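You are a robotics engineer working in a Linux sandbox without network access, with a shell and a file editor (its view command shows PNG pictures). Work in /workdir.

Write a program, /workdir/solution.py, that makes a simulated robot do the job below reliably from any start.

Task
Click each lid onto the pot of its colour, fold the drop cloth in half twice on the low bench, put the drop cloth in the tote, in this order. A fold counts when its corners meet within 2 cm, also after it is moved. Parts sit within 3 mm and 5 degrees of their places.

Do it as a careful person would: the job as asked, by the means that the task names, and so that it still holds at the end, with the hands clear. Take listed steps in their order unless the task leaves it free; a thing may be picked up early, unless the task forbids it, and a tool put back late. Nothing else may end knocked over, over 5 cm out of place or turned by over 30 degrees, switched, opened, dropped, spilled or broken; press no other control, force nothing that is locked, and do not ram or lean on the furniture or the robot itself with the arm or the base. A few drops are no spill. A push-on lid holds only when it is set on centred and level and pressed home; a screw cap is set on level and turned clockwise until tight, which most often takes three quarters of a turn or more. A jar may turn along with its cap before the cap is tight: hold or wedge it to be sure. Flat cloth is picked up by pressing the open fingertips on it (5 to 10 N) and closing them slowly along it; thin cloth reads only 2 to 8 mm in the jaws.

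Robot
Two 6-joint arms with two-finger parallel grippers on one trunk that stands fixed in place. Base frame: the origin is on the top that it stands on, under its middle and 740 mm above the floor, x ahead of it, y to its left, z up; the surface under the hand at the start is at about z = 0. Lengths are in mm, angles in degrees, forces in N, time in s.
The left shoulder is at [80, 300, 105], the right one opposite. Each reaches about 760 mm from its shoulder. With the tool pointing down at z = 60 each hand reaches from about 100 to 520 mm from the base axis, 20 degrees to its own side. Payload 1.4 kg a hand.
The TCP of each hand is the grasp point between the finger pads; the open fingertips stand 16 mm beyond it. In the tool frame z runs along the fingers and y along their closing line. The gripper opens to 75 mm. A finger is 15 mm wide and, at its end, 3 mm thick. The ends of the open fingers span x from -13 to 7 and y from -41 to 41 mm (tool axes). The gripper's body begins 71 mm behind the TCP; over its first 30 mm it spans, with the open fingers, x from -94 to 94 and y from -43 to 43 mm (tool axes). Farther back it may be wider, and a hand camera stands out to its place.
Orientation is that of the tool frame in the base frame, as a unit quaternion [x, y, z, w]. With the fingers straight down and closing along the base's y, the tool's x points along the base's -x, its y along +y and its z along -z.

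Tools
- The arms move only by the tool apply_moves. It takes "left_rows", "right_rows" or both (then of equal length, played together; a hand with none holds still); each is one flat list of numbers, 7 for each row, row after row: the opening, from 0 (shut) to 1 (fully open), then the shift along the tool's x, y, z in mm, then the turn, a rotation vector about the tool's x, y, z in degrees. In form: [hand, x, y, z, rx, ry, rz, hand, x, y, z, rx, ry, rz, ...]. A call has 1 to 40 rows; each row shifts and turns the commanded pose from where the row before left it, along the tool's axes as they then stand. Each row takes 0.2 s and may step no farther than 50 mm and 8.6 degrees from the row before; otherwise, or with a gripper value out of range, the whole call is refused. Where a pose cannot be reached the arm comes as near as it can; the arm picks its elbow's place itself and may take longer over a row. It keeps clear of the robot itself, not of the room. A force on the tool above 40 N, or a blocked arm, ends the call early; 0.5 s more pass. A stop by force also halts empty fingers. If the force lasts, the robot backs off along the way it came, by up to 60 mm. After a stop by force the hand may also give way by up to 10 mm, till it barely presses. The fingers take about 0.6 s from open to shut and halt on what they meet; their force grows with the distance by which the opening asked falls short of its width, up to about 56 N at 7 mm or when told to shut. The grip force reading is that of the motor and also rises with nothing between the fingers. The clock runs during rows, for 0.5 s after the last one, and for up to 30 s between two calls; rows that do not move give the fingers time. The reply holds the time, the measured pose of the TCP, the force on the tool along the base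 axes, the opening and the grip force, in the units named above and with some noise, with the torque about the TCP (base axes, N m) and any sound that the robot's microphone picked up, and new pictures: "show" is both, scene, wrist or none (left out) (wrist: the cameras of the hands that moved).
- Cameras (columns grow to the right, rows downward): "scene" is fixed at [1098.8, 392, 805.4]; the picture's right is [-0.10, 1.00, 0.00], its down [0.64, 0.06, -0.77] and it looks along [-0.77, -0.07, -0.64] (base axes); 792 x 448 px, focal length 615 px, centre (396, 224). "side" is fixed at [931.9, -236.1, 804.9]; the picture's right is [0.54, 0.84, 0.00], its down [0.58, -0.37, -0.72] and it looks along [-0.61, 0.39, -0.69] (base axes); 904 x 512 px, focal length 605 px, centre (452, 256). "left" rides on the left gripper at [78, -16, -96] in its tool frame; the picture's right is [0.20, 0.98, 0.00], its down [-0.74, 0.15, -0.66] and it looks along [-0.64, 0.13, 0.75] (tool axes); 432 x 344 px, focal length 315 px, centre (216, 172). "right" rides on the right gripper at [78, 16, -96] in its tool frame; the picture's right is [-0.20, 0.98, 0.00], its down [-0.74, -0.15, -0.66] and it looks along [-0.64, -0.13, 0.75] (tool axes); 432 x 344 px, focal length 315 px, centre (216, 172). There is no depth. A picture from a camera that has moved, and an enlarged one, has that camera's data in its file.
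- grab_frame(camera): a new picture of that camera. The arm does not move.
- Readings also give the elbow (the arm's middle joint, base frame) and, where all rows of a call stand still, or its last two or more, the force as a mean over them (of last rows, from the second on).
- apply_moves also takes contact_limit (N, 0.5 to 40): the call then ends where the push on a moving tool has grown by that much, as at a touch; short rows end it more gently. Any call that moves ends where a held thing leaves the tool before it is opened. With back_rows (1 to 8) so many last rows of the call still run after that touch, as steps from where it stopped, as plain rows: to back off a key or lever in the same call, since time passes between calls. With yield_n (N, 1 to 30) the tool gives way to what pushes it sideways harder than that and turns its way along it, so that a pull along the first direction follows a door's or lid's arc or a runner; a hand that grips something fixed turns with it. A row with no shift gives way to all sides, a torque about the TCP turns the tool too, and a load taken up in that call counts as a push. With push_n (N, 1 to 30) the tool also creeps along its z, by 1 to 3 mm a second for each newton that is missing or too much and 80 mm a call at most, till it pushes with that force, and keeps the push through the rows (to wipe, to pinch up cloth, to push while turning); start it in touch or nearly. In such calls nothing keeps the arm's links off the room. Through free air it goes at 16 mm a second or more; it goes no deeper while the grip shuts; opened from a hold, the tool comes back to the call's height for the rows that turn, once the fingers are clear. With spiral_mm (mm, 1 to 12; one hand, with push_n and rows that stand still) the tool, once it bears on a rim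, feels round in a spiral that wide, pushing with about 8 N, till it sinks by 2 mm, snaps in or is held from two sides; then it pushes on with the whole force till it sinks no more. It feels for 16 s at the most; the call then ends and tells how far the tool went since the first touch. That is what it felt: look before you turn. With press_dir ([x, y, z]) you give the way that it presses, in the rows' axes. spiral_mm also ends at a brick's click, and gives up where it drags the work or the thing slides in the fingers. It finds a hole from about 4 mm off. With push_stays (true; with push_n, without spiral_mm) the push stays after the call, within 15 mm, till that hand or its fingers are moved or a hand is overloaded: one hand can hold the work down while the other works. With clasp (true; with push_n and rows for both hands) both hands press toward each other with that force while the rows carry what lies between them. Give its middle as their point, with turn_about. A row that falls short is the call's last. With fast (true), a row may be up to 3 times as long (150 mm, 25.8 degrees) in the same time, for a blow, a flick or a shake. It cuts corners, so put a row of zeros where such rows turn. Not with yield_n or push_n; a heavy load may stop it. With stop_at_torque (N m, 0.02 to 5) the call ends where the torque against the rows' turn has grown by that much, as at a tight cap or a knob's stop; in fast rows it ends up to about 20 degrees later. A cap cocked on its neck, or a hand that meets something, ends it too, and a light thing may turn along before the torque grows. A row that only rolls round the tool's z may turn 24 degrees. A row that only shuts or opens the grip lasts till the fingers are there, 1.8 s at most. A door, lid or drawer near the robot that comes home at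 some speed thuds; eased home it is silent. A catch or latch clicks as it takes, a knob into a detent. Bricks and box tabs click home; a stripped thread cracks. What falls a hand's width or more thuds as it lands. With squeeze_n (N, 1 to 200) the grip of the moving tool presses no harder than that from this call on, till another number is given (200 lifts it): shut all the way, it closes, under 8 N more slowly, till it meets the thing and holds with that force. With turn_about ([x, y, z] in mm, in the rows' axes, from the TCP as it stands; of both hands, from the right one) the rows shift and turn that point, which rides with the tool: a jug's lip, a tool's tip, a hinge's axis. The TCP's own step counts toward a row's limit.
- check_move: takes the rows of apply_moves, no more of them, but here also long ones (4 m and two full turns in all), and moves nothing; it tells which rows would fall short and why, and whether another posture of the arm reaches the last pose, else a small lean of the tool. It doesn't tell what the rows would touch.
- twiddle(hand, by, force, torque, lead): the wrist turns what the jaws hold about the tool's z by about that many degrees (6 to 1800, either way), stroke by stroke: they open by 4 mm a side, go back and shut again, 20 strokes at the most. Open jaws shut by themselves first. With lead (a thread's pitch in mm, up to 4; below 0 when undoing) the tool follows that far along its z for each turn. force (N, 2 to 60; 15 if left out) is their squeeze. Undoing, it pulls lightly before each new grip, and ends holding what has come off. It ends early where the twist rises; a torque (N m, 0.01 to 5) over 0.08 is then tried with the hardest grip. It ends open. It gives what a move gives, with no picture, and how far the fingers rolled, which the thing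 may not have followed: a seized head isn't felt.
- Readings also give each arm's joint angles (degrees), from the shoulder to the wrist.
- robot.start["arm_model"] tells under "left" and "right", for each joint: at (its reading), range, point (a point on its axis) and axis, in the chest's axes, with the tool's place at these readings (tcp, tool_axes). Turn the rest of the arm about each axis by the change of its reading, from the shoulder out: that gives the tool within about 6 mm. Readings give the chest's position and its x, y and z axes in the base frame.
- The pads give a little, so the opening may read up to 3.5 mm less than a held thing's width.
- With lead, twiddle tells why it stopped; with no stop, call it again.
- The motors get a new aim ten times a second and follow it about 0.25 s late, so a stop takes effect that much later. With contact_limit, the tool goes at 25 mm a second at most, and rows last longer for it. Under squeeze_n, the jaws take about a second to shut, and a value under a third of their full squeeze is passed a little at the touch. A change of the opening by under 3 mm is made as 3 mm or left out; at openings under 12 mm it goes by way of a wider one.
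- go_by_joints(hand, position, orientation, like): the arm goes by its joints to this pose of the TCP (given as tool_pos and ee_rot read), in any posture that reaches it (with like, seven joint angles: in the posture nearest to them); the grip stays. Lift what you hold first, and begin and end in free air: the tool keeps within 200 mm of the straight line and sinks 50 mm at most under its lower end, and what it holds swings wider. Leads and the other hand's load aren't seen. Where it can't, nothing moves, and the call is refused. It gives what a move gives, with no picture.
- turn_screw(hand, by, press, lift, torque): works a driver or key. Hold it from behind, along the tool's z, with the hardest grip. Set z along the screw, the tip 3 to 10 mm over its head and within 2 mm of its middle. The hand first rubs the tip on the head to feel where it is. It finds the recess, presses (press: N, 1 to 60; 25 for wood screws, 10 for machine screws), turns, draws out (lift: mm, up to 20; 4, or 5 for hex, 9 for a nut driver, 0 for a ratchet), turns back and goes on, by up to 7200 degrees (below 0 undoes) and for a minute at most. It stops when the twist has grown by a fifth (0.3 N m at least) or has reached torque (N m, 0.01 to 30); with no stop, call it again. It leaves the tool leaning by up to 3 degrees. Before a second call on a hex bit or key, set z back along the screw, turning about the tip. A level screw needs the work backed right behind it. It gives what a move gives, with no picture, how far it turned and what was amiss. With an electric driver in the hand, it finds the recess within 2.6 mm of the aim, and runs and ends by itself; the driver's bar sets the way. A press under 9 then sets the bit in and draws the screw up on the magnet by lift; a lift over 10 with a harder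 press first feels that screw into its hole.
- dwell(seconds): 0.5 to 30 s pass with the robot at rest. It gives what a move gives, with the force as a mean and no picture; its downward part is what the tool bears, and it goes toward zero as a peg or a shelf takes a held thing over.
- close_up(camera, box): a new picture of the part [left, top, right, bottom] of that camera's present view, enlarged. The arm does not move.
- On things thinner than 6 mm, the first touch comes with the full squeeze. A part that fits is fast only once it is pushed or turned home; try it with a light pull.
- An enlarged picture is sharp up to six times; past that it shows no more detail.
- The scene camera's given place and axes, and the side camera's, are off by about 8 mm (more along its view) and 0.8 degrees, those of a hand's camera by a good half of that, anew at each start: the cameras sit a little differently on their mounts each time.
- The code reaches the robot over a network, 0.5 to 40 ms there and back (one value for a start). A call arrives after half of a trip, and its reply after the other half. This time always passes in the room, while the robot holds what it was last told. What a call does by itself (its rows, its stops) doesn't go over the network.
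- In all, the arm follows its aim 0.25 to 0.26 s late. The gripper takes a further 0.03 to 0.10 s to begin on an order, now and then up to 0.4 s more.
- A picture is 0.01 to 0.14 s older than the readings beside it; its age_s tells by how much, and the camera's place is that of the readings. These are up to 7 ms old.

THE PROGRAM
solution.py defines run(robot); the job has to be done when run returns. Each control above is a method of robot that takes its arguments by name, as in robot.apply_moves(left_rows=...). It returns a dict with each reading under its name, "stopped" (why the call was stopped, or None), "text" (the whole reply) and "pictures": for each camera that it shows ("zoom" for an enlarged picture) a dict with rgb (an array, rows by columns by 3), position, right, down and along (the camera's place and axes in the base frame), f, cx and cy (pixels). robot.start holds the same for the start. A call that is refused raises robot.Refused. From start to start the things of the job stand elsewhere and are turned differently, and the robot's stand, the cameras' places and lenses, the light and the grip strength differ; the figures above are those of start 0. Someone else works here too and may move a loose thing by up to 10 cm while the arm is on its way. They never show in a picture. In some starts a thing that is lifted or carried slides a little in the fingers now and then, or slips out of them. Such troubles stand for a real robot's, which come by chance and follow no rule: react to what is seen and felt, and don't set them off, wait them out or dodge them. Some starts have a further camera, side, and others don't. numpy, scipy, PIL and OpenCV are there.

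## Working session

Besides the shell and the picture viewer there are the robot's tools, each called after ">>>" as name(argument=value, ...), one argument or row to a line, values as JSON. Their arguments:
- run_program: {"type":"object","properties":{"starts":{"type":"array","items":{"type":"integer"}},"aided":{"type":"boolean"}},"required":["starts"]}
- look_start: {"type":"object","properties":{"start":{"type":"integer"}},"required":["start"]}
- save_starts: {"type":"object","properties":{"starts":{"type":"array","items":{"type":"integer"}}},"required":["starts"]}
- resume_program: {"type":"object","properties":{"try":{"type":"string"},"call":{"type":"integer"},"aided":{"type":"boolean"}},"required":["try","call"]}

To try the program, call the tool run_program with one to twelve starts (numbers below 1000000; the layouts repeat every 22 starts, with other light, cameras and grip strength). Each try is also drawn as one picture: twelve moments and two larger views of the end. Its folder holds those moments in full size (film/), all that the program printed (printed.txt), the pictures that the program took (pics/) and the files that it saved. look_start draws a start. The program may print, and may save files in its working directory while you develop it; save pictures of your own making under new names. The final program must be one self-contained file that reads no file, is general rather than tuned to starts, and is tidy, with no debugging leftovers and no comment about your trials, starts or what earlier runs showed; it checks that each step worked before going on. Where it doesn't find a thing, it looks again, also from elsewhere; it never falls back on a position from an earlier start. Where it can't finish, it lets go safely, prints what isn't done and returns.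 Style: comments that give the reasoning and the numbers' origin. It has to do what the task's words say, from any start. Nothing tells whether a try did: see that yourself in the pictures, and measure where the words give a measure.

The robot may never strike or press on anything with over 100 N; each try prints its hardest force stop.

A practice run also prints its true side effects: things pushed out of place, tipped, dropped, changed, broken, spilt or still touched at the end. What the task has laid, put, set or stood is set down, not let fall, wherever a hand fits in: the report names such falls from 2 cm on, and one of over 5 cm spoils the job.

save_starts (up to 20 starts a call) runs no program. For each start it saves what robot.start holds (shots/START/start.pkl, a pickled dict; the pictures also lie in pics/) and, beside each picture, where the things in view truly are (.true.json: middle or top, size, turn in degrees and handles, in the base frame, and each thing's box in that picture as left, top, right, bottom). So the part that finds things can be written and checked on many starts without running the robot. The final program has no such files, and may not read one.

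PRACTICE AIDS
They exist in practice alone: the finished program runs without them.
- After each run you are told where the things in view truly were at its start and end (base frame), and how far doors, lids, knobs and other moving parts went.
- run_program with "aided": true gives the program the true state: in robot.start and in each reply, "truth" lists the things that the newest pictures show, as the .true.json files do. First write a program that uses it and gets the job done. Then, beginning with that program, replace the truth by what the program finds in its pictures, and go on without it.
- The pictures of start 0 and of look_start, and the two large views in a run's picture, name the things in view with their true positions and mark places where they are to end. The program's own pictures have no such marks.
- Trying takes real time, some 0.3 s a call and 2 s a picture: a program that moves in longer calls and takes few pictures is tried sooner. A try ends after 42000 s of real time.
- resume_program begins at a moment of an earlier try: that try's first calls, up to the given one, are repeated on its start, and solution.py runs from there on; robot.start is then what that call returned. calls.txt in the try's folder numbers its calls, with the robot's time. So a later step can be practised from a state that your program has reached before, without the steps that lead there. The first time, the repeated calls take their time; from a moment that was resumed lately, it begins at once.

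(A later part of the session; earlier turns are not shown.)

```bash
cd /workdir; cat src/d_survey.py | sed -n 1,389p
```

```text
# ----------------------------------------------------------------------------
# The survey: finding pots, lids and tote, and calibrating on them
# ----------------------------------------------------------------------------

# Where things may stand: the part of the low bench that an arm can reach.
BENCH_X, BENCH_Y = np.arange(60, 760, 6.0), np.arange(-900, 1000, 6.0)
FINGER_END = np.array([4.7, 1.7, 15.5])  # a finger's outermost point; y from its pad


class Clutter:
    """Stands for whatever has not been found yet; a crumpled cloth is the highest."""

    @staticmethod
    def distance(points):
        return points[..., 2] - 100


class Fingers:
    """The hand as a body in its own picture: it rides on the joints with the camera."""

    def __init__(self, shot):
        self.shot = shot

    @property
    def place(self):
        return self.shot.tcp

    @property
    def axes(self):
        return self.shot.tool

    @property
    def twists(self):
        twists = {unknown: twist.copy() for unknown, twist in self.shot.twists.items()}
        twists[self.shot.arm.errors][:, 12:18] = 0  # the mount moves the camera alone
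        return twists


def sight_fingers(shots):
    """Finds the fingertips, which tie the camera to the hand. Over several pictures only
    the black fingers stay dark."""
    shot = shots[0]
    bright = np.percentile([s.rgb.max(2) for s in shots], 70, axis=0).astype(np.float32)
    points, pixels = [], []
    for side in (-1, 1):
        end = FINGER_END * [1, side, 1] + [0, side * shot.opening / 2, 0]
        root = end - [6, -3 * side, 25]
        guess, behind = shot.pixel(shot.tcp + np.array([end, root]) @ shot.tool.T)
        corner = np.round(guess).astype(int) - 35
        window = cv2.resize(bright[corner[1]:corner[1] + 80, corner[0]:corner[0] + 70], None,
                            fx=4, fy=4)
        dark = window < np.percentile(window, [8, 70]).mean()
        labels = cv2.connectedComponents(dark.astype(np.uint8))[1]
        if dark[-1].any():
            finger = labels == np.bincount(labels[-1][dark[-1]]).argmax()
            inside = (np.argwhere(finger)[:, ::-1] + 0.5) / 4 - 0.5 + corner
            ahead = inside @ unit(guess - behind)
            points.append(end)
            pixels.append(inside[ahead > ahead.max() - 3].mean(0))
    return [Sighting.of_points(shot, Fingers(shot), np.array(points), np.array(pixels), 0.6)
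            ] if points else []


def densest(shots, colours, size):
    """The place on the bench round which the pictures show most of all these colours."""
    x, y = grid(BENCH_X, BENCH_Y)
    places = np.c_[x, y, 0 * x + 30]
    total = 0
    for shot in shots:
        maps = [cv2.GaussianBlur(shot.sample(shot.scores[c], places).reshape(len(BENCH_X), -1) ** 2,
                                 (0, 0), size / 6, borderType=cv2.BORDER_CONSTANT) for c in colours]
        total = total + np.prod(maps, 0) ** (1 / len(colours))
    return at_height(places[total.argmax()], 0)


def square_round(centre, half, step, z):
    x, y = grid(*[np.arange(-half, half + 1, step)] * 2)
    return at_height(centre + np.c_[x, y, x], z)


def quality(sightings):
    """The share of a body's visible outline that lies on an edge of its colour."""
    fitting = visible = 0
    for sighting in sightings:
        tolerance = max(1.2, 1.0 / sighting.shot.mm_per_pixel(sighting.body.place))
        fitting += (np.abs(sighting.misfit()[0]) * sighting.noise < tolerance).sum()
        visible += sighting.visible
    return fitting / max(visible, 20)


def trace(shots, body, known, reach):
    """Fits one body to these pictures, ever more narrowly. Gives the last sightings."""
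    for reach in np.geomspace(reach, 1.5, 4):
        seen = [s for s in (match_outline(shot, body, known, reach) for shot in shots) if s]
        adjust([s for s in seen if s.share > 0.3], [body.pose], 2)
    return seen


def seek(shots, colour, kind, places, known):
    """The likeliest pot or lid of this colour at one of these places, and how sure it is."""
    fit, views = 0.0, 0.0
    for shot in shots:
        taken = shot.hidden.copy()
        for body in known:
            if body.colour == colour:
                parts = body.outline((shot.place - body.place) @ body.axes)
                rim = body.place + np.vstack([part[0] for part in parts]) @ body.axes.T
                pixels = np.clip(shot.pixel(rim), -9000, 9000).astype(np.int32)
                cv2.fillConvexPoly(taken, cv2.convexHull(pixels), 1)
        middles = places + 0.7 * kind.HEIGHT * UP
        free = shot.shows(middles) & (shot.sample(taken, middles) == 0)
        fit, views = fit + free * pattern_fit(shot, colour, kind, places), views + free
    fit /= np.maximum(views, max(1, len(shots) / 3))
    best = None, 0.0
    for _ in range(3):
        place, peak = places[fit.argmax()], fit.max()
        if peak < 0.25:
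            break
        body = kind(colour, place, kind.GIVE)
        sure = quality(trace(shots, body, known, 8))
        best = max(best, (body, sure * min(1, peak + 0.45)), key=lambda pair: pair[1])
        fit[norm(places - place) < 30] = 0
    return best


def seek_tote(shot, around):
    places = square_round(around, 150, 10, 0)
    yaws = np.arange(-90, 90, 6) * DEG
    fits = np.array([pattern_fit(shot, "blue", Tote, places, yaw) for yaw in yaws])
    yaw, place = np.unravel_index(fits.argmax(), fits.shape)
    tote = Tote("blue", places[place], Tote.GIVE, yaws[yaw])
    sightings = lock_on(shot, [tote], [tote.pose], 22)
    share = sightings[0].share if sightings else 0
    return tote, share * min(1, fits.max() + 0.3)


class Surveyor(Mover):
    def __init__(self, robot):
        super().__init__(robot)
        pictures = robot.start["pictures"]
        self.cameras = {name: Unknown(np.repeat([7, 12, 0.6 * DEG], [2, 1, 3]))
                        for name in ("scene", "side") if name in pictures}
        self.wide = {name: FixedShot(pictures[name], errors, ())
                     for name, errors in self.cameras.items()}
        self.mounts = {arm: HandShot(pictures[arm.name], arm, self.other(arm)) for arm in self.arms}
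        self.pots, self.lids, self.capped, self.tote = {}, {}, {}, None
        self.board, self.lid_side = None, np.zeros(3)  # about its middle; from pots to lids
        self.sightings = []

    @property
    def bodies(self):
        return [*self.pots.values(), *self.lids.values(), *self.capped.values(),
                *([self.tote] if self.tote else [])]

    # -- taking pictures ------------------------------------------------------

    def fixed_shots(self, points=None):
        """A picture from each fixed camera, enlarged to these points if any are given."""
        shots = []
        for name, wide in self.wide.items():
            if points is None:
                picture = self.robot.grab_frame(camera=name)["pictures"][name]
            else:
                wide.update()
                pixels = wide.pixel(points)
                low, high = np.maximum(pixels.min(0), 0), np.minimum(pixels.max(0), wide.size)
                if np.any(high - low < 20):
                    continue
                box = [int(v) for v in (*low, *high)]
                picture = self.robot.close_up(camera=name, box=box)["pictures"]["zoom"]
            shots.append(FixedShot(picture, wide.errors, self.arms))
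        return shots

    def hand_shot(self, arm):
        """A row at rest lets the arm settle, and gives picture and readings together."""
        self.take(self.robot.apply_moves(**{arm.name + "_rows": [arm.grip] + [0.0] * 6},
                                         show="wrist"))
        return HandShot(self.reply["pictures"][arm.name], arm, self.other(arm))

    def blocked(self, arm, q, points):
        """The share of the fixed cameras' lines of sight to the points that the arm cuts."""
        centres, radii = arm.bulk(q)
        centres, radii = centres[..., radii > 12, None, :], radii[radii > 12, None]
        cut = []
        for wide in self.wide.values():
            rays = unit(points - wide.place)
            miss = norm(np.cross(centres - wide.place, rays))
            cut.append((miss < radii + 20).any(-2).mean(-1))
        return np.mean(cut, 0)

    def park(self, points, arms=None):
        """Draws the arms in, out of the fixed cameras' way to these points."""
        for arm in arms or self.arms:
            yaws, postures = grid(np.arange(0, 121, 15) * arm.side, np.arange(3))
            bends = np.array([[-32, 12, -10], [-12, -8, -10], [15, -20, -10]])[postures]
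            q = arm.true_angles(np.c_[yaws, bends, 0 * yaws, 0 * yaws] * DEG)
            q = np.vstack([arm.q, q[self.is_free(arm, q)]])
            cost = self.blocked(arm, q, points) + 0.012 * norm(q - arm.q)
            cost += (arm.forward(q)[0][:, 2] < 135) | (q[:, 0] * arm.side < -5 * DEG)
            for k in np.argsort(cost)[:12]:
                if k == 0:
                    break
                path = self.route(arm, q[k])
                if path is not None and self.follow({arm: path}, 260):
                    break

    # -- calibration ----------------------------------------------------------

    def refit(self, rounds=3):
        unknowns = {u: None for s in self.sightings for u in (*s.shot.twists, *s.body.twists)}
        if unknowns:
            adjust(self.sightings, list(unknowns), rounds)

    def align(self, shot, reach, others=()):
        """Lays a new picture on the known things, from up to so many mm off. Gives the
        sightings that fit, and leaves the shot's own pose there."""
        own = shot.play if isinstance(shot, HandShot) else shot.errors
        give, before = own.give, own.value.copy()
        if isinstance(shot, HandShot):
            own.give = np.full(6, max(reach / 25, 0.3) * DEG)
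        if reach > 14:
            scale = min(shot.mm_per_pixel(body.place) for body in self.bodies)
            adjust(rough_shift(shot, self.bodies, min(reach / scale, 75)), [own])
        found = lock_on(shot, self.bodies, [own], min(reach, 14), others)
        own.give = give
        found = [s for s in found if s.share > 0.5]
        if sum(len(s.points) for s in found) < 25:
            own.value[:] = before
            shot.update()
            return []
        return found

    def discover(self, shots, around, span=260):
        """Adds the missing pots and lids that these pictures show."""
        for colour in [colour for colour in HUES if colour not in self.capped]:
            kinds = {kind: known for kind, known in ((Pot, self.pots), (Lid, self.lids))
                     if colour not in known}
            while kinds:
                body, sure = max((seek(shots, colour, kind, square_round(around, span, 5, z),
                                       self.bodies) for kind in kinds for z in kind.LEVELS),
                                 key=lambda pair: pair[1] - 0.002 * abs(pair[0].place[2] - BOARD_TOP)
                                 if pair[0] else 0)
                if sure < 0.6:
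                    break
                kinds.pop(type(body))[colour] = body

    def add_shot(self, shot, reach, around):
        found = self.align(shot, reach) if self.bodies else []
        if found or not self.pots:
            self.discover([shot], around)
            found = [s for s in match_all(shot, self.bodies, 3) if s.share > 0.5]
        self.sightings += found
        self.refit()
        return bool(found)

    def viewpoints(self, arm, targets, count):
        """Postures, as unlike each other as can be, whose camera looks at a target from
        free air. The fingers leave the picture's upper third free."""
        random = np.random.default_rng(len(self.sightings))
        q = random.uniform([-110, -25, -55, -60, -40, -100], [110, 70, 45, -6, 40, 100],
                           (30000, 6)) * DEG
        place, tool = arm.forward(q)
        shot = self.mounts[arm]
        eye = place + tool @ shot.mount[0]
        sight = tool @ (shot.ray(shot.size * [0.5, 0.24]) @ shot.tool)
        chosen = []
        for target in targets:
            way = target - eye
            good = ((unit(way) * sight).sum(1) > np.cos(9 * DEG)) & (place[:, 2] < 300)
            good = np.flatnonzero(good & (way[:, 2] < -0.35 * norm(way)))
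            good = good[np.argsort(norm(way[good]))][:250]
            good = good[self.is_free(arm, q[good], 30)]
            if len(good):
                chosen.append(q[good])
        result = [chosen[0][0]] if chosen else []
        for k in range(1, count if chosen else 0):
            options = chosen[k % len(chosen)]
            apart = norm((options[:, None] - np.array(result)) * [1, 2, 2, 2, 1.5, 0.8]).min(1)
            result.append(options[apart.argmax()])
        return result

    def calibrate(self, arm, board):
        targets = [board + 20 * UP] + ([self.tote.place + 30 * UP] if self.tote else [])
        targets.sort(key=lambda target: norm(target - arm.base))
        targets = [target for target in targets if norm(target - arm.base) < 1200]
        views = self.viewpoints(arm, targets, 10)
        shots = []
        while views:
            # The nearest target first, while the errors are still large; then the shortest way.
            q = views.pop(int(np.argmin([norm(v - arm.q) for v in views])) if shots else 0)
            path = self.route(arm, q)
            if path is None or not self.follow({arm: path}, 260):
                continue
            shot = self.hand_shot(arm)
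            if self.add_shot(shot, 70 if len(shots) < 2 else 35, board):
                shots.append(shot)
        if len(shots) < 4:
            raise Trouble(f"the {arm.name} hand's camera finds too little to calibrate on")
        self.sightings += sight_fingers(shots)
        arm.blur = 2.0

    def rematch(self, shots):
        """Matches the pictures anew, now that they fit together."""
        self.sightings = [s for s in self.sightings
                          if isinstance(s.body, Fingers) or s.shot not in shots]
        for shot in shots:
            self.sightings += [s for s in match_all(shot, self.bodies, 3) if s.share > 0.5]
        self.refit()

    def find_lids(self, shots):
        """One picture cannot tell a lid's height, so they are sought again in all together."""
        self.sightings = [s for s in self.sightings if s.body not in self.lids.values()]
        self.lids = {}
        near = sorted(shots, key=lambda shot: shot.mm_per_pixel(self.board))
        self.discover([shot for shot in near if shot.shows(self.board, -150)][:10], self.board, 320)
        self.rematch(shots)
        for lid in self.lids.values():
            lid.settle()
        self.rematch(shots)
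        self.things = self.bodies

    def find_tote(self, around):
        """Whether the fixed cameras show the tote about there."""
        shots = self.fixed_shots(box_corners(around + 30 * UP, [280, 260, 30]))
        found, sure = max((seek_tote(shot, around) for shot in shots), key=lambda pair: pair[1],
                          default=(None, 0))
        if sure > 0.5:
            self.things = [thing for thing in self.things if thing is not self.tote] + [found]
            self.tote = found
            for shot in shots:
                for reach in (20, 10, 4):
                    seen = match_all(shot, [found], reach)
                    adjust(self.sightings + seen, [found.pose, *self.cameras.values()], 2)
                self.sightings += seen
        note('tote', sure, found and found.place)
        return sure > 0.5

    def survey(self):
        self.things = [Clutter]
        x, y = grid(np.arange(200, 651, 75), np.arange(-600, 851, 75))
        self.park(np.c_[x, y, 0 * x])
        shots = self.fixed_shots()
        board = densest(shots, ("red", "yellow", "green"), 110)
        tote = densest(shots, ("blue",), 90)
        self.park(np.vstack([square_round(board, 160, 40, 20), square_round(tote, 150, 100, 30)]))

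        shots = self.fixed_shots(box_corners(board + 30 * UP, [260, 220, 30]))
        for shot in sorted(shots, key=lambda s: s.mm_per_pixel(board) / s.axes[2, 2] ** 2):
            self.add_shot(shot, 45, board)
        if self.pots:
            board = at_height(np.mean([body.place for body in self.bodies], 0), 0)
        self.board = board
        self.find_tote(tote)
        for arm in sorted(self.arms, key=lambda arm: norm(arm.base - board)):
            self.calibrate(arm, board)
            self.park(square_round(board, 160, 40, 20), [arm])
        self.find_lids(list({s.shot: None for s in self.sightings}))
        if self.pots and self.lids:
            self.lid_side = unit(np.median([lid.place for lid in self.lids.values()], 0)
                                 - np.mean([pot.place for pot in self.pots.values()], 0))

    @property
    def board_pose(self):
        """The board's middle and yaw. The pots stand in a row along it, 36 mm off its middle,
        and the lids lie on the other side."""
        places = at_height([pot.place for pot in self.pots.values()] or [self.board], 0)
        if len(places) < len(HUES):
            return self.board, 0.0
        row = np.linalg.svd(places - places.mean(0))[2][0]
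        across = np.cross(UP, row)
        return places.mean(0) + 36 * np.sign(across @ self.lid_side) * across, heading(row)

    def look_again(self, arm):
        """Finds pots and loose lids anew, with the fixed cameras and from four sides with
        this arm's. What the older pictures told of the cameras and arms is kept."""
        self.things = [Clutter]
        self.park(square_round(self.board, 200, 40, 20))
        shots = self.fixed_shots(box_corners(self.board + 30 * UP, [320, 280, 30]))
        for q in self.viewpoints(arm, [self.board], 4):
            path = self.route(arm, q)
            if path is not None and self.follow({arm: path}, 260):
                shots.append(self.hand_shot(arm))
        self.pots = {}  # the old ones stay in the old pictures; the board may have shifted since
        for colour, lid in self.capped.items():
            self.capped[colour] = Lid(colour, lid.place, [20, 20, 1, DEG, DEG, 1e-4])
            trace(shots, self.capped[colour], [], 12)
        self.find_lids(shots)
```

```bash
cd /workdir; cat src/e_lids.py; cat dev/devtools.py; cat dev/ov.sh dev/nt.sh; cat dev/ks.py
```

```text
# ----------------------------------------------------------------------------
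# The lids
# ----------------------------------------------------------------------------

LID_JAW = 64.0  # 7 mm of air on each side of a lid, and still clear of its neighbours
RIM = BOARD_TOP + Pot.HEIGHT
SINK = 7.0  # a centred lid drops this far over the rim; the snap is one more mm


def lid_grip(foot, axes, yaw, lean):
    """Fingertip place and tool axes that hold a lid by its wall, the tips 2 mm above its
    foot. The pads' middle line slants 15 degrees to the tool."""
    ahead = 5 * np.tan(np.asarray(lean) - 15 * DEG)[..., None]
    return foot + (along(yaw) * ahead + 2 * UP) @ axes.T, axes @ tool_axes(yaw, lean)


class HeldLid(Lid):
    """A lid in the fingers; grip is its foot and its axes in the tool's frame."""

    def __init__(self, lid, arm):
        super().__init__(lid.colour, lid.place, [1.5, 1.5, 1.5, 2 * DEG, 2 * DEG, 1e-4])
        place, tool = arm.pose
        # Shutting centres the lid between the pads.
        self.grip = (lid.place - place) @ tool * [1, 0, 1], tool.T @ lid.axes

    def ride(self, shot):
        axis = shot.tool @ self.grip[1][:, 2]
        tilt = unit(np.cross(UP, axis)) * np.arccos(np.clip(axis[2], -1, 1))
        self.pose.expected[:] = self.pose.value[:] = np.r_[shot.tcp + shot.tool @ self.grip[0], tilt]

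    def measure(self, shot):
        """Takes the grip from the picture, since the lid may have slid. False if it is gone."""
        for reach in (6, 16):
            self.ride(shot)
            self.pose.give[:5] = np.repeat([reach / 4, reach / 3 * DEG], [3, 2])
            if quality(lock_on(shot, [self], [self.pose], reach)) > 0.5:
                self.grip = (self.place - shot.tcp) @ shot.tool, shot.tool.T @ self.axes
                return True
        return False

    def level_at(self, foot, yaw):
        """The hand's pose that holds the lid level, with its foot there."""
        tool = self.grip[1].T
        tool = turn(2, yaw + np.pi / 2 - heading(tool[:, 1])) @ tool
        return foot - tool @ self.grip[0], tool


class LidFitter(Surveyor):
    def look_closely(self, arm, held=None):
        """A picture that ties the arm to the pots and lids right where it is."""
        shot = self.hand_shot(arm)
        shot.play.value[:] = arm.local
        shot.update()
        if held:
            held.ride(shot)
        if self.align(shot, 10, [held] if held else []):
            arm.local = shot.play.value.copy()
        return shot

    def plan_lid(self, lid, pot, tried):
        """The arm, the lean and the two yaws with the most room at the lid and at the pot."""
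        yaws = np.arange(-180, 180, 10) * DEG
        best = None
        for arm, lean in itertools.product(self.arms, np.arange(-20, 61, 5) * DEG):
            costs = []
            for foot, axes, ignore in ((lid.place, lid.axes, [lid]),
                                       (at_height(pot.place, RIM - SINK), np.eye(3), [lid, pot])):
                tip, tool = lid_grip(foot, axes, yaws, lean + 0 * yaws)
                q = np.array([arm.for_tip(tip + up * UP, tool) for up in (0, 45, 75 - foot[2])])
                room = arm.room_in_joints(q).min(0) / DEG
                gap = self.clearance(arm, q[:2], LID_JAW, ignore, touch=4).min(0)
                cost = np.maximum(12 - room, 0) + np.maximum(10 - gap, 0)
                cost += 2 * np.abs(q[0, :, 4]) + 1.5 * np.abs(q[0, :, 5])
                costs.append(np.where((room > 2.5) & (gap > 1), cost, np.inf))
            # A retry takes the lid another way.
            for tried_arm, tried_lean, tried_yaw in tried:
                costs[0] += 15 * (tried_arm is arm and abs(tried_lean - lean) < 8 * DEG) * (
                    np.abs(yaws - tried_yaw) < 25 * DEG)
            total = costs[0][:, None] + costs[1] + np.abs(yaws[:, None] - yaws)
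            pick, place = np.unravel_index(total.argmin(), total.shape)
            cost = total.min() + abs(lean / DEG - 5) / 4 + norm(self.board - arm.base) / 15
            if np.isfinite(cost) and (best is None or cost < best[0]):
                best = cost, arm, lean, yaws[pick], yaws[place]
        if best is None:
            raise Trouble(f"the {lid.colour} lid lies out of reach")
        return best[1:]

    def pick_lid(self, arm, lid, yaw, lean):
        self.set_jaws({arm: LID_JAW})
        tip, tool = lid_grip(lid.place, lid.axes, yaw, lean)
        self.travel(arm, arm.for_tip(tip + 45 * lid.axes[:, 2], tool))
        earlier = [s for s in self.sightings if s.body is lid]
        for above in (18, 0):
            shot = self.look_closely(arm)
            seen = match_all(shot, [lid], 4, self.bodies)
            adjust(earlier + seen, [lid.pose])
            note('lid seen', quality(seen), lid.place, lid.pose.value[3:5] / DEG)
            if quality(seen) < 0.4:
                raise Trouble(f"the {lid.colour} lid is not where it was")
            tip, tool = lid_grip(lid.place, lid.axes, yaw, lean)
            self.straight(arm, tip + above * lid.axes[:, 2] - tool @ TIP, tool, speed=45)
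        self.settle(arm, tip, 2.5)
        held = HeldLid(lid, arm)
        self.set_jaws({arm: 0}, 5)
        self.wait(arm, 1)
        note('grip', arm.opening, arm.tip - tip)
        if not 43 < arm.opening < 53:
            raise Trouble(f"the fingers missed the {lid.colour} lid")
        return held

    def off_pot(self, arm, held, pot):
        """Looks, and gives the way from the lid's foot to the middle of the pot's rim."""
        shot = self.look_closely(arm, held)
        if arm.opening < 40 or not held.measure(shot):
            raise Trouble(f"the {held.colour} lid has slipped out")
        # The pot as this very picture shows it: what errors remain then cancel out.
        seen = Pot(pot.colour, pot.place, [0.5, 0.5, 0.2, 1e-4, 1e-4, 1e-4])
        others = [body for body in self.bodies if body is not pot] + [held]
        sightings = trace([shot], seen, others, 3)
        if sightings and sightings[0].visible > 20 and quality(sightings) < 0.3:
            raise Trouble(f"the {held.colour} pot is not where it was")
        note('off pot', at_height(seen.place, RIM) - held.place, 'tilt', held.axes[:2, 2] / DEG, 'grip', held.grip[0])
        return at_height(seen.place, RIM) - held.place

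    def dip(self, arm, depth):
        """Lowers the hand by the shoulder alone. That arc is nearly upright, and no other
        joint stirs in its friction."""
        step = depth / -arm.jacobian(arm.q, arm.tip)[2, 1]
        lead = np.sign(depth) * arm.friction(arm.q)[1]
        aim = arm.aim + np.eye(6)[1] * (step + lead - arm.lead[1])
        arm.lead[1] = lead
        self.send({arm: np.linspace(arm.aim, aim, 6)[1:]})

    def set_lid_on(self, arm, held, pot, yaw):
        """Centres the lid just above the rim and lets it down, till it drops over the rim."""
        for _ in range(5):
            for _ in range(6):
                shift = self.off_pot(arm, held, pot) + 3.5 * UP
                tilt = norm(held.axes[:2, 2])
                if tilt > 3.2 * DEG or norm(shift) > 7:
                    self.straight(arm, *held.level_at(held.place + shift + UP, yaw), speed=30)
                elif norm(shift[:2]) > 0.9 or abs(shift[2]) > 2.5:
                    self.settle(arm, arm.tip + shift * [1, 1, abs(shift[2]) > 1.5], 0.6)
                else:
                    break
            self.dip(arm, 3.5 - shift[2] + SINK + 6)
            if self.off_pot(arm, held, pot)[2] > SINK / 2:
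                return
            self.dip(arm, -SINK - 7)
        raise Trouble(f"the {held.colour} lid does not go over the rim")

    def press_home(self, arm, most):
        """Presses ever harder till the snap is heard."""
        rest, self.sounds = arm.aim, ""
        for force in range(6, most + 1, 4):
            if not self.bear(arm, -force * UP, rest):
                return "snap" in self.sounds
            if "snap" in self.sounds:
                break
        note('pressed', force, self.reply[arm.name + '_force'], self.sounds)
        self.bear(arm, 0 * UP, rest)
        return "snap" in self.sounds

    def lid_on_pot(self, arm, pot):
        """The lid as seen on its pot, or None if it does not sit there, centred and level."""
        lid = Lid(pot.colour, at_height(pot.place, RIM - SINK), [2, 2, 2, 3 * DEG, 3 * DEG, 1e-4])
        shot = self.look_closely(arm, None)
        sure = quality(lock_on(shot, [lid], [lid.pose], 6))
        off = lid.place - at_height(pot.place, RIM - SINK)
        note('on pot', sure, off, lid.pose.value[3:5] / DEG)
        sits = norm(off[:2]) < 3 and abs(off[2]) < 3 and norm(lid.axes[:2, 2]) < 5 * DEG
        return lid if sure > 0.5 and sits else None

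    def press_with_fingertips(self, arm, lid):
        """A push on the lid's middle levels it, which the rigid grip may have kept it from."""
        self.set_jaws({arm: 0}, 4)
        top, tool = lid.place + Lid.HEIGHT * UP, arm.pose[1]
        self.straight(arm, top + 6 * UP - tool @ TIP, speed=40)
        self.settle(arm, top + 4 * UP, 1.5)
        self.dip(arm, 10)
        snapped = self.press_home(arm, 34)
        self.dip(arm, -28)
        self.set_jaws({arm: LID_JAW}, 3)
        return snapped

    def fit_lid(self, colour, tried):
        if colour not in self.lids or colour not in self.pots:
            raise Trouble(f"the {colour} lid or its pot is not in sight")
        lid, pot = self.lids[colour], self.pots[colour]
        arm, lean, yaw, pot_yaw = self.plan_lid(lid, pot, tried)
        tried.append((arm, lean, yaw))
        note(colour, arm.name, lean / DEG, yaw / DEG, pot_yaw / DEG)
        self.park(square_round(self.board, 160, 40, 20), [self.other(arm)])
        try:
            held = self.pick_lid(arm, lid, yaw, lean)
            del self.lids[colour]
            self.things = self.bodies
            self.carry_lid(arm, held, lid, pot, pot_yaw)
            snapped = self.press_home(arm, 26)
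        finally:
            self.set_jaws({arm: LID_JAW}, 3)
            self.dip(arm, -np.clip(85 - arm.tip[2], 5, 70))
        lid = self.lid_on_pot(arm, pot)
        for _ in range(2):
            if lid and not snapped:
                snapped = self.press_with_fingertips(arm, lid)
                lid = self.lid_on_pot(arm, pot)
        if not snapped:
            raise Trouble(f"the {colour} lid has not snapped on")
        self.capped[colour] = lid or Lid(colour, at_height(pot.place, RIM - SINK), Lid.GIVE)
        self.things = self.bodies

    def carry_lid(self, arm, held, lid, pot, yaw):
        """Brings the lid onto its pot; if that fails, back down where it came from."""
        start = arm.pose
        above = RIM + 16
        lift = max(above + 25 * norm(lid.axes[:2, 2]) - lid.place[2], 12)
        raised = start[0] + lift * UP, start[1]

        def move(*poses):
            lines = [pose_line(a, b) for a, b in zip((arm.pose, *poses), poses)]
            self.follow({arm: np.vstack([arm.inverse(*line) for line in lines])}, 90)

        try:
            move(raised, held.level_at(at_height(pot.place, above), yaw))
            self.set_lid_on(arm, held, pot, yaw)
        except Trouble:
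            if arm.opening > 40:
                move((arm.pose[0] + 12 * UP, arm.pose[1]), raised, start)
            raise

    def fit_lids(self):
        """Gives what could not be done."""
        undone = []
        for colour in sorted(HUES, key=lambda c: norm(self.pots[c].place) if c in self.pots else 0):
            tried = []
            for tries_left in range(5, -1, -1):
                try:
                    self.fit_lid(colour, tried)
                    break
                except Trouble as trouble:
                    note('trouble:', trouble)
                    if not tries_left:
                        undone.append(str(trouble))
                    self.look_again(min(self.arms, key=lambda arm: norm(arm.base - self.board)))
        return undone
import pickle, time, traceback, sys, os
np.set_printoptions(precision=1, suppress=True, linewidth=170)
_take = Mover.take
def take(self, reply):
    _take(self, reply)
    extra = [l for l in reply['text'].split('\n') if not any(l.startswith(a) for a in ('clock', 'stops so far', 'left_', 'right_', 'chest', 'left joints', 'right joints', 'pics/', 'picture', 'Picture'))]
    if (extra or reply['stopped']) and not os.environ.get('QUIET'): note('   !', reply['clock'], reply['stopped'], [e[:150] for e in extra])
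Mover.take = take
def slim(r):
    return dict(r, pictures={c: dict(p, rgb=int(p['rgb'].sum(dtype=np.int64))) for c, p in r.get('pictures', {}).items()})
class Recorder:
    def __init__(s, robot):
        s._r = robot; s.start = robot.start; s.Refused = robot.Refused; s.n = 0
        s._f = open('replies.pkl', 'wb'); pickle.dump(('start', {}, slim(robot.start)), s._f); s.truth = robot.start.get('truth')
    def __getattr__(s, name):
        def call(**k):
            r = getattr(s._r, name)(**k); s.n += 1; CALLS[0] = s.n
            pickle.dump((name, k, slim(r)), s._f); s._f.flush()
            if r.get('truth'): s.truth = r['truth']
            return r
        return call
def run(robot):
    main(robot if type(robot).__name__ == 'Replay' else Recorder(robot))
LOG = []
def note(*a):
    line = ' '.join('%.2f' % x if isinstance(x, float) else str(x) for x in a)
    if os.environ.get('QUIET'): return
    if os.path.basename(os.getcwd()) == 'dev': print(line)
    else: open('notes.txt', 'a').write('%d: %s\n' % (CALLS[0], line))
CALLS = [0]
class _P(pickle.Pickler):
    def persistent_id(s, o):
        if isinstance(o, type) and globals().get(o.__name__) is o and o.__module__ == _P.__module__: return o.__name__
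        if isinstance(o, Recorder): return 'robot'
def save(m, name='state', **more):
    m.__dict__.update(more); m.sightings = []
    for s in [*m.wide.values(), *m.mounts.values()]: s.__dict__.pop('scores', None); s.__dict__.pop('tints', None)
    _P(open(name + '.pkl', 'wb')).dump(m.__dict__); print('saved', name, 'after own call', CALLS[0])
def load(robot, run, kind, name='state'):
    import glob
    class U(pickle.Unpickler):
        def persistent_load(s, n): return robot if n == 'robot' else globals()[n]
    d = U(open(glob.glob('/workdir/runs/%s*/%s.pkl' % (run, name))[0], 'rb')).load()
    m = kind.__new__(kind); m.__dict__.update(d)
    for u in m.cameras.values(): u.expected = u.value.copy(); u.give = u.give * 0.05
    return m
def cloth(m, text=''):
    t = [t for t in m.robot.truth if t['name'] == 'drop cloth']
    if not t: print(text, 'cloth not in view'); return None
    c = np.array(t[0]['own_corners']); print(text, 't=%.0f' % m.reply['clock'], c.astype(int).tolist(), 'sides', norm(c - np.roll(c, -1, 0)), 'open', t[0]['lies_open'], 'top', t[0]['top_z']); return c
def peek(m, text='', box=None):
    n = 'side' if 'side' in m.wide else 'scene'
    m.robot.grab_frame(camera=n); return cloth(m, text)
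def keep(m, shot, tag=''):
    if os.path.basename(os.getcwd()) == 'dev' or not m.robot.truth: return
    t = [t for t in m.robot.truth if t['name'] == 'drop cloth']
    d = dict(rgb=shot.rgb, place=shot.place, axes=shot.axes, f=shot.f, centre=shot.centre, hidden=np.packbits(shot.hidden > 0), hand=isinstance(shot, HandShot), tag=tag, call=CALLS[0],
             corners=np.array(t[0]['own_corners']) if t else None, middle=t[0]['centre'] if t else None)
    pickle.dump(d, open('kept.pkl', 'ab'))
for d in runs/$1_*; do echo "== ${d##*/}: $(grep -E '##|TROUBLE' $d/notes.txt | grep -v -E '## (flaps|trouble|hang|half)' | sed -E 's/^([0-9]+): ## /\1 /; s/ t=[0-9]+ \[\[.*\]\] sides \[[^]]*\]//; s/\(.([lr]).,\s*([0-9]), ([0-9]+), [0-9.]+, .([FNr]).\)/\1\2\4/g; s/[][,]//g; s/: TROUBLE/ !!/' | cut -c1-70 | tr '\n' '|')"; done
# nt.sh RUN regex
for d in /workdir/runs/$1*; do echo "== ${d##*/}"; grep -E "$2" $d/notes.txt | cut -c1-${3:-230}; done
"""ks.py RUN regex cols [width]: kept shots whose 'name tag H|F' matches; fixed ones cropped round the cloth"""
from kept import *
import re
cols=int(sys.argv[3]);W=int(sys.argv[4]) if len(sys.argv)>4 else 1700//cols
ims=[]
for s in shots(sys.argv[1]):
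    t='%s %s %s'%(s.name,s.tag,'H' if s.hand else 'F')
    if not re.search(sys.argv[2],t): continue
    im=s.rgb
    if not s.hand and s.corners is not None:
        P=np.vstack([s.corners,[s.middle],2*np.array(s.middle)-s.corners]);u=s.pixel(P);c=(u.min(0)+u.max(0))/2;h=max(np.ptp(u[:,0])/2,np.ptp(u[:,1])/2/.8)+90/s.mm_per_pixel(P.mean(0));k=W/2/h
        im=cv2.warpAffine(im,np.array([[k,0,W/2-k*c[0]],[0,k,W*.4-k*c[1]]]),(W,int(W*.8)),flags=cv2.INTER_CUBIC)
    else: im=cv2.resize(im,(W,int(W*im.shape[0]/im.shape[1])),interpolation=cv2.INTER_AREA)[:int(W*.8)].copy()
    ims.append(label(im,t[4:-2]))
print(len(ims));sheet(ims,cols,'/workdir/view/a.png')
```

```bash
cd /workdir; cat > exp/cl.py <<'EOF'
exec(open('/workdir/src/z_run.py').read().split('def run')[0].replace('1700.0','800.0'))
def main(robot):
    m = Stower(robot)
    m.survey()
    save(m, 'lids')
    print(put_cloth_away(m))
EOF
python3 - <<'EOF'
z=open('/workdir/src/z_run.py').read().split('def run')[0]
open('/workdir/cl.sh','w').write('''cd /workdir; (sed -n '1,/^def run/p' src/z_run.py | sed '$d' | sed "s/^PATIENCE = [0-9.]*/PATIENCE = ${1:-800}/"; cat <<'E'
def main(robot):
    m = Stower(robot)
    m.survey()
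    save(m, 'lids')
    print(put_cloth_away(m))
E
) | sh mk.sh
''')
EOF
rm exp/cl.py; sh cl.sh 700; tail -32 solution.py
```

```text
# ----------------------------------------------------------------------------
# The job
# ----------------------------------------------------------------------------

PATIENCE = 700  # s on the robot's clock, after which the cloth gets no new attempt


def put_cloth_away(worker):
    """Gives what could not be done. After a setback the cloth is taken up as it lies."""
    for attempt in itertools.count(1):
        try:
            if not any(arm.hold for arm in worker.arms):
                worker.look_for_tote()
            inside = worker.stow(worker.fold_again(worker.fold_once()))
            return [] if inside else ["the cloth hangs over the tote's rim"]
        except Trouble as trouble:
            note('TROUBLE', trouble)
            see(worker, 'trouble')
            worker.regroup()
            if worker.reply["clock"] > PATIENCE or attempt > 25:
                for arm in worker.arms:
                    if arm.hold:
                        worker.put_down(arm)
                return [f"the cloth is not folded and stowed: {trouble}"]


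def main(robot):
    m = Stower(robot)
    m.survey()
    save(m, 'lids')
    print(put_cloth_away(m))
```

>>> run_program(
  starts=[16,8,4],
  aided=true,
)

```text
start 16: the program ran to its end; ended at 710 s after 477 calls; force stops 0; side effects: none; picture: runs/080_start16/film.png
truly, at the start (base frame, mm): pot lid middle [473.0, -245.0, 19.0], turned -21.0 degrees; pot lid middle [564.0, -244.0, 19.0], turned -88.0 degrees; pot lid middle [266.0, -260.0, 15.0], turned 57.0 degrees; pot lid middle [367.0, -249.0, 19.0], turned -25.0 degrees; drop cloth middle [376.0, 156.0, 28.0], its own corners [[317.0, 274.0, 1.0], [364.0, 186.0, 1.0], [295.0, 29.0, 1.0], [497.0, 91.0, 18.0]], 18% lying open; low bench top [250.0, 180.0, 0.0], turned 90.0 degrees; tote top [407.0, 605.0, 4.0], turned 104.0 degrees; paint pot board middle [415.0, -185.0, 9.0], turned 90.0 degrees; paint pot strip middle [415.0, -149.0, 33.0], turned 90.0 degrees; tote middle [407.0, 605.0, 30.0], turned 104.0 degrees
truly, at the end (base frame, mm): pot lid middle [473.0, -245.0, 19.0], turned -21.0 degrees; pot lid middle [564.0, -244.0, 19.0], turned -88.0 degrees; pot lid middle [266.0, -260.0, 15.0], turned 57.0 degrees; pot lid middle [367.0, -249.0, 19.0], turned -25.0 degrees; drop cloth middle [462.0, 609.0, 17.0], its own corners [[369.0, 533.0, 55.0], [361.0, 582.0, 10.0], [364.0, 595.0, 5.0], [428.0, 499.0, 24.0]], 18% lying open; low bench top [250.0, 180.0, 0.0], turned 90.0 degrees; tote top [407.0, 605.0, 4.0], turned 104.0 degrees; paint pot board middle [415.0, -185.0, 9.0], turned 90.0 degrees; paint pot strip middle [415.0, -149.0, 33.0], turned 90.0 degrees; tote middle [407.0, 605.0, 30.0], turned 104.0 degrees
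saved lids after own call 49
saved short after own call 268
saved nipped after own call 306
saved once after own call 335
saved twice after own call 421
[]

start 8: the program ran to its end; ended at 708 s after 525 calls; force stops 0; side effects: none; picture: runs/080_start8/film.png
truly, at the start (base frame, mm): pot lid middle [505.0, -539.0, 19.0], turned 90.0 degrees; pot lid middle [602.0, -572.0, 15.0], turned 88.0 degrees; pot lid middle [319.0, -562.0, 15.0], turned 156.0 degrees; pot lid middle [430.0, -554.0, 19.0], turned 142.0 degrees; drop cloth middle [401.0, -165.0, 30.0], its own corners [[333.0, -51.0, 1.0], [374.0, -166.0, 1.0], [329.0, -241.0, 1.0], [474.0, -176.0, 1.0]], 15% lying open; low bench top [300.0, -120.0, 0.0], turned 90.0 degrees; tote top [492.0, 191.0, 4.0], turned 97.0 degrees; tote middle [492.0, 191.0, 30.0], turned 97.0 degrees; paint pot board middle [465.0, -485.0, 9.0], turned 90.0 degrees; paint pot strip middle [465.0, -449.0, 33.0], turned 90.0 degrees
truly, at the end (base frame, mm): pot lid middle [505.0, -539.0, 19.0], turned 90.0 degrees; pot lid middle [602.0, -572.0, 15.0], turned 88.0 degrees; pot lid middle [319.0, -562.0, 15.0], turned 156.0 degrees; pot lid middle [430.0, -554.0, 19.0], turned 142.0 degrees; drop cloth middle [518.0, -89.0, 17.0], its own corners [[352.0, -54.0, 15.0], [628.0, -241.0, 3.0], [652.0, -232.0, 1.0], [366.0, -62.0, 1.0]], 25% lying open; low bench top [300.0, -120.0, 0.0], turned 90.0 degrees; tote top [498.0, 101.0, 4.0], turned 94.0 degrees; tote middle [498.0, 101.0, 30.0], turned 94.0 degrees; paint pot strip middle [465.0, -449.0, 33.0], turned 90.0 degrees; paint pot board middle [465.0, -485.0, 9.0], turned 90.0 degrees
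saved lids after own call 48
saved short after own call 212
saved nipped after own call 261
saved once after own call 288
['the cloth is not folded and stowed: the arms find no room for the cloth']

start 4: the program ran to its end; ended at 1057 s after 659 calls; force stops 0; side effects: none; picture: runs/080_start4/film.png
truly, at the start (base frame, mm): pot lid middle [443.0, -173.0, 19.0], turned 68.0 degrees; pot lid middle [553.0, -191.0, 19.0], turned 103.0 degrees; pot lid middle [295.0, -189.0, 19.0], turned 90.0 degrees; pot lid middle [365.0, -215.0, 19.0], turned -74.0 degrees; drop cloth middle [460.0, 177.0, 26.0], its own corners [[374.0, 268.0, 1.0], [449.0, 180.0, 1.0], [391.0, 42.0, 1.0], [525.0, 179.0, 1.0]], 17% lying open; low bench top [250.0, 230.0, 0.0], turned 90.0 degrees; tote top [398.0, 597.0, 4.0], turned 105.0 degrees; paint pot board middle [415.0, -135.0, 9.0], turned 90.0 degrees; paint pot strip middle [415.0, -99.0, 33.0], turned 90.0 degrees; tote middle [398.0, 597.0, 30.0], turned 105.0 degrees
truly, at the end (base frame, mm): pot lid middle [443.0, -173.0, 19.0], turned 68.0 degrees; pot lid middle [553.0, -191.0, 19.0], turned 103.0 degrees; pot lid middle [295.0, -189.0, 19.0], turned 90.0 degrees; pot lid middle [365.0, -215.0, 19.0], turned -74.0 degrees; drop cloth middle [481.0, 297.0, 5.0], its own corners [[434.0, -11.0, 5.0], [302.0, 292.0, 1.0], [613.0, 561.0, 5.0], [373.0, 445.0, 1.0]], 54% lying open; low bench top [250.0, 230.0, 0.0], turned 90.0 degrees; tote top [398.0, 597.0, 4.0], turned 105.0 degrees; paint pot strip middle [415.0, -99.0, 33.0], turned 90.0 degrees; paint pot board middle [415.0, -135.0, 9.0], turned 90.0 degrees; tote middle [398.0, 597.0, 30.0], turned 105.0 degrees
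saved lids after own call 50
saved short after own call 458
['the cloth is not folded and stowed: no corner of the cloth lies flat']
```

```bash
cd /workdir; sh dev/ov.sh 080
```

```text
== 080_start16: 76 end l2N|96 tail 450 l2N r0N|109 span 595 l2N r0N|136 !! no corner of the cloth lies flat|160 tail 450 l2N r0N|172 span 589 l2N r0N|203 span 325 l1F r0N|237 span 588 l2F r0N|268 span 320 l2F r3F|285 put |306 nipped l1F r0F|328 placed l1F r0F|332 folded |352 placed l3r|387 side 251 l3r r3r|390 dragged l3r r3r|396 creep l3r r3r|401 creep l3r r2r|406 creep l3r r2r|414 placed l3r r2r|421 folded |440 scooped l2r|443 stow 1 l2r|446 stow 2 l2r|449 stow 3 l2r|452 stow 4 l2r|455 stow 5 l2r|458 stow 6 l2r|463 drawn l2r|468 drawn l2r|475 stowed |
== 080_start4: 78 end l2N|98 tail 450 l2N r0N|111 span 596 l2N r0N|156 span 467 l3N r0N|180 !! no corner of the cloth lies flat|201 tail 450 l3r r0N|209 span 465 l2r r0N|253 span 482 l3N r0N|277 !! no corner of the cloth lies flat|300 tail 450 l2r r0N|313 span 590 l2r r0N|357 span 472 l3N r0N|388 span 338 l1F r0N|425 span 590 l2F r0N|458 span 325 l2F r3F|590 span 329 l2N r3F|630 span 593 l2N r0F|654 !! no corner of the cloth lies flat|
== 080_start8: 81 end r2N|100 tail 422 l0r r2N|113 span 556 l0r r2N|143 span 310 l0r r1F|181 span 548 l0r r2F|212 span 322 l3F r2F|241 put |261 nipped l0F r1F|281 placed l0F r1F|285 folded |331 !! a corner of the cloth is not to be had|359 end r2N|386 tail 327 l0r r2N|395 span 385 l0r r2N|422 !! no corner of the cloth lies flat|431 !! the arms find no room for the cloth|435 !! the arms find no room for the cloth|439 !! the arms find no room for the cloth|443 !! the arms find no room for the cloth|447 !! the arms find no room for the cloth|451 !! the arms find no room for the cloth|455 !! the arms find no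 room for the cloth|459 !! the arms find no room for the cloth|463 !! the arms find no room for the cloth|467 !! the arms find no room for the cloth|471 !! the arms find no room for the cloth|475 !! the arms find no room for the cloth|479 !! the arms find no room for the cloth|483 !! the arms find no room for the cloth|487 !! the arms find no room for the cloth|491 !! the arms find no room for the cloth|495 !! the arms find no room for the cloth|499 !! the arms find no room for the cloth|503 !! the arms find no room for the cloth|507 !! the arms find no room for the cloth|511 !! the arms find no room for the cloth|515 !! the arms find no room for the cloth|519 !! the arms find no room for the cloth|523 !! the arms find no room for the cloth|
```

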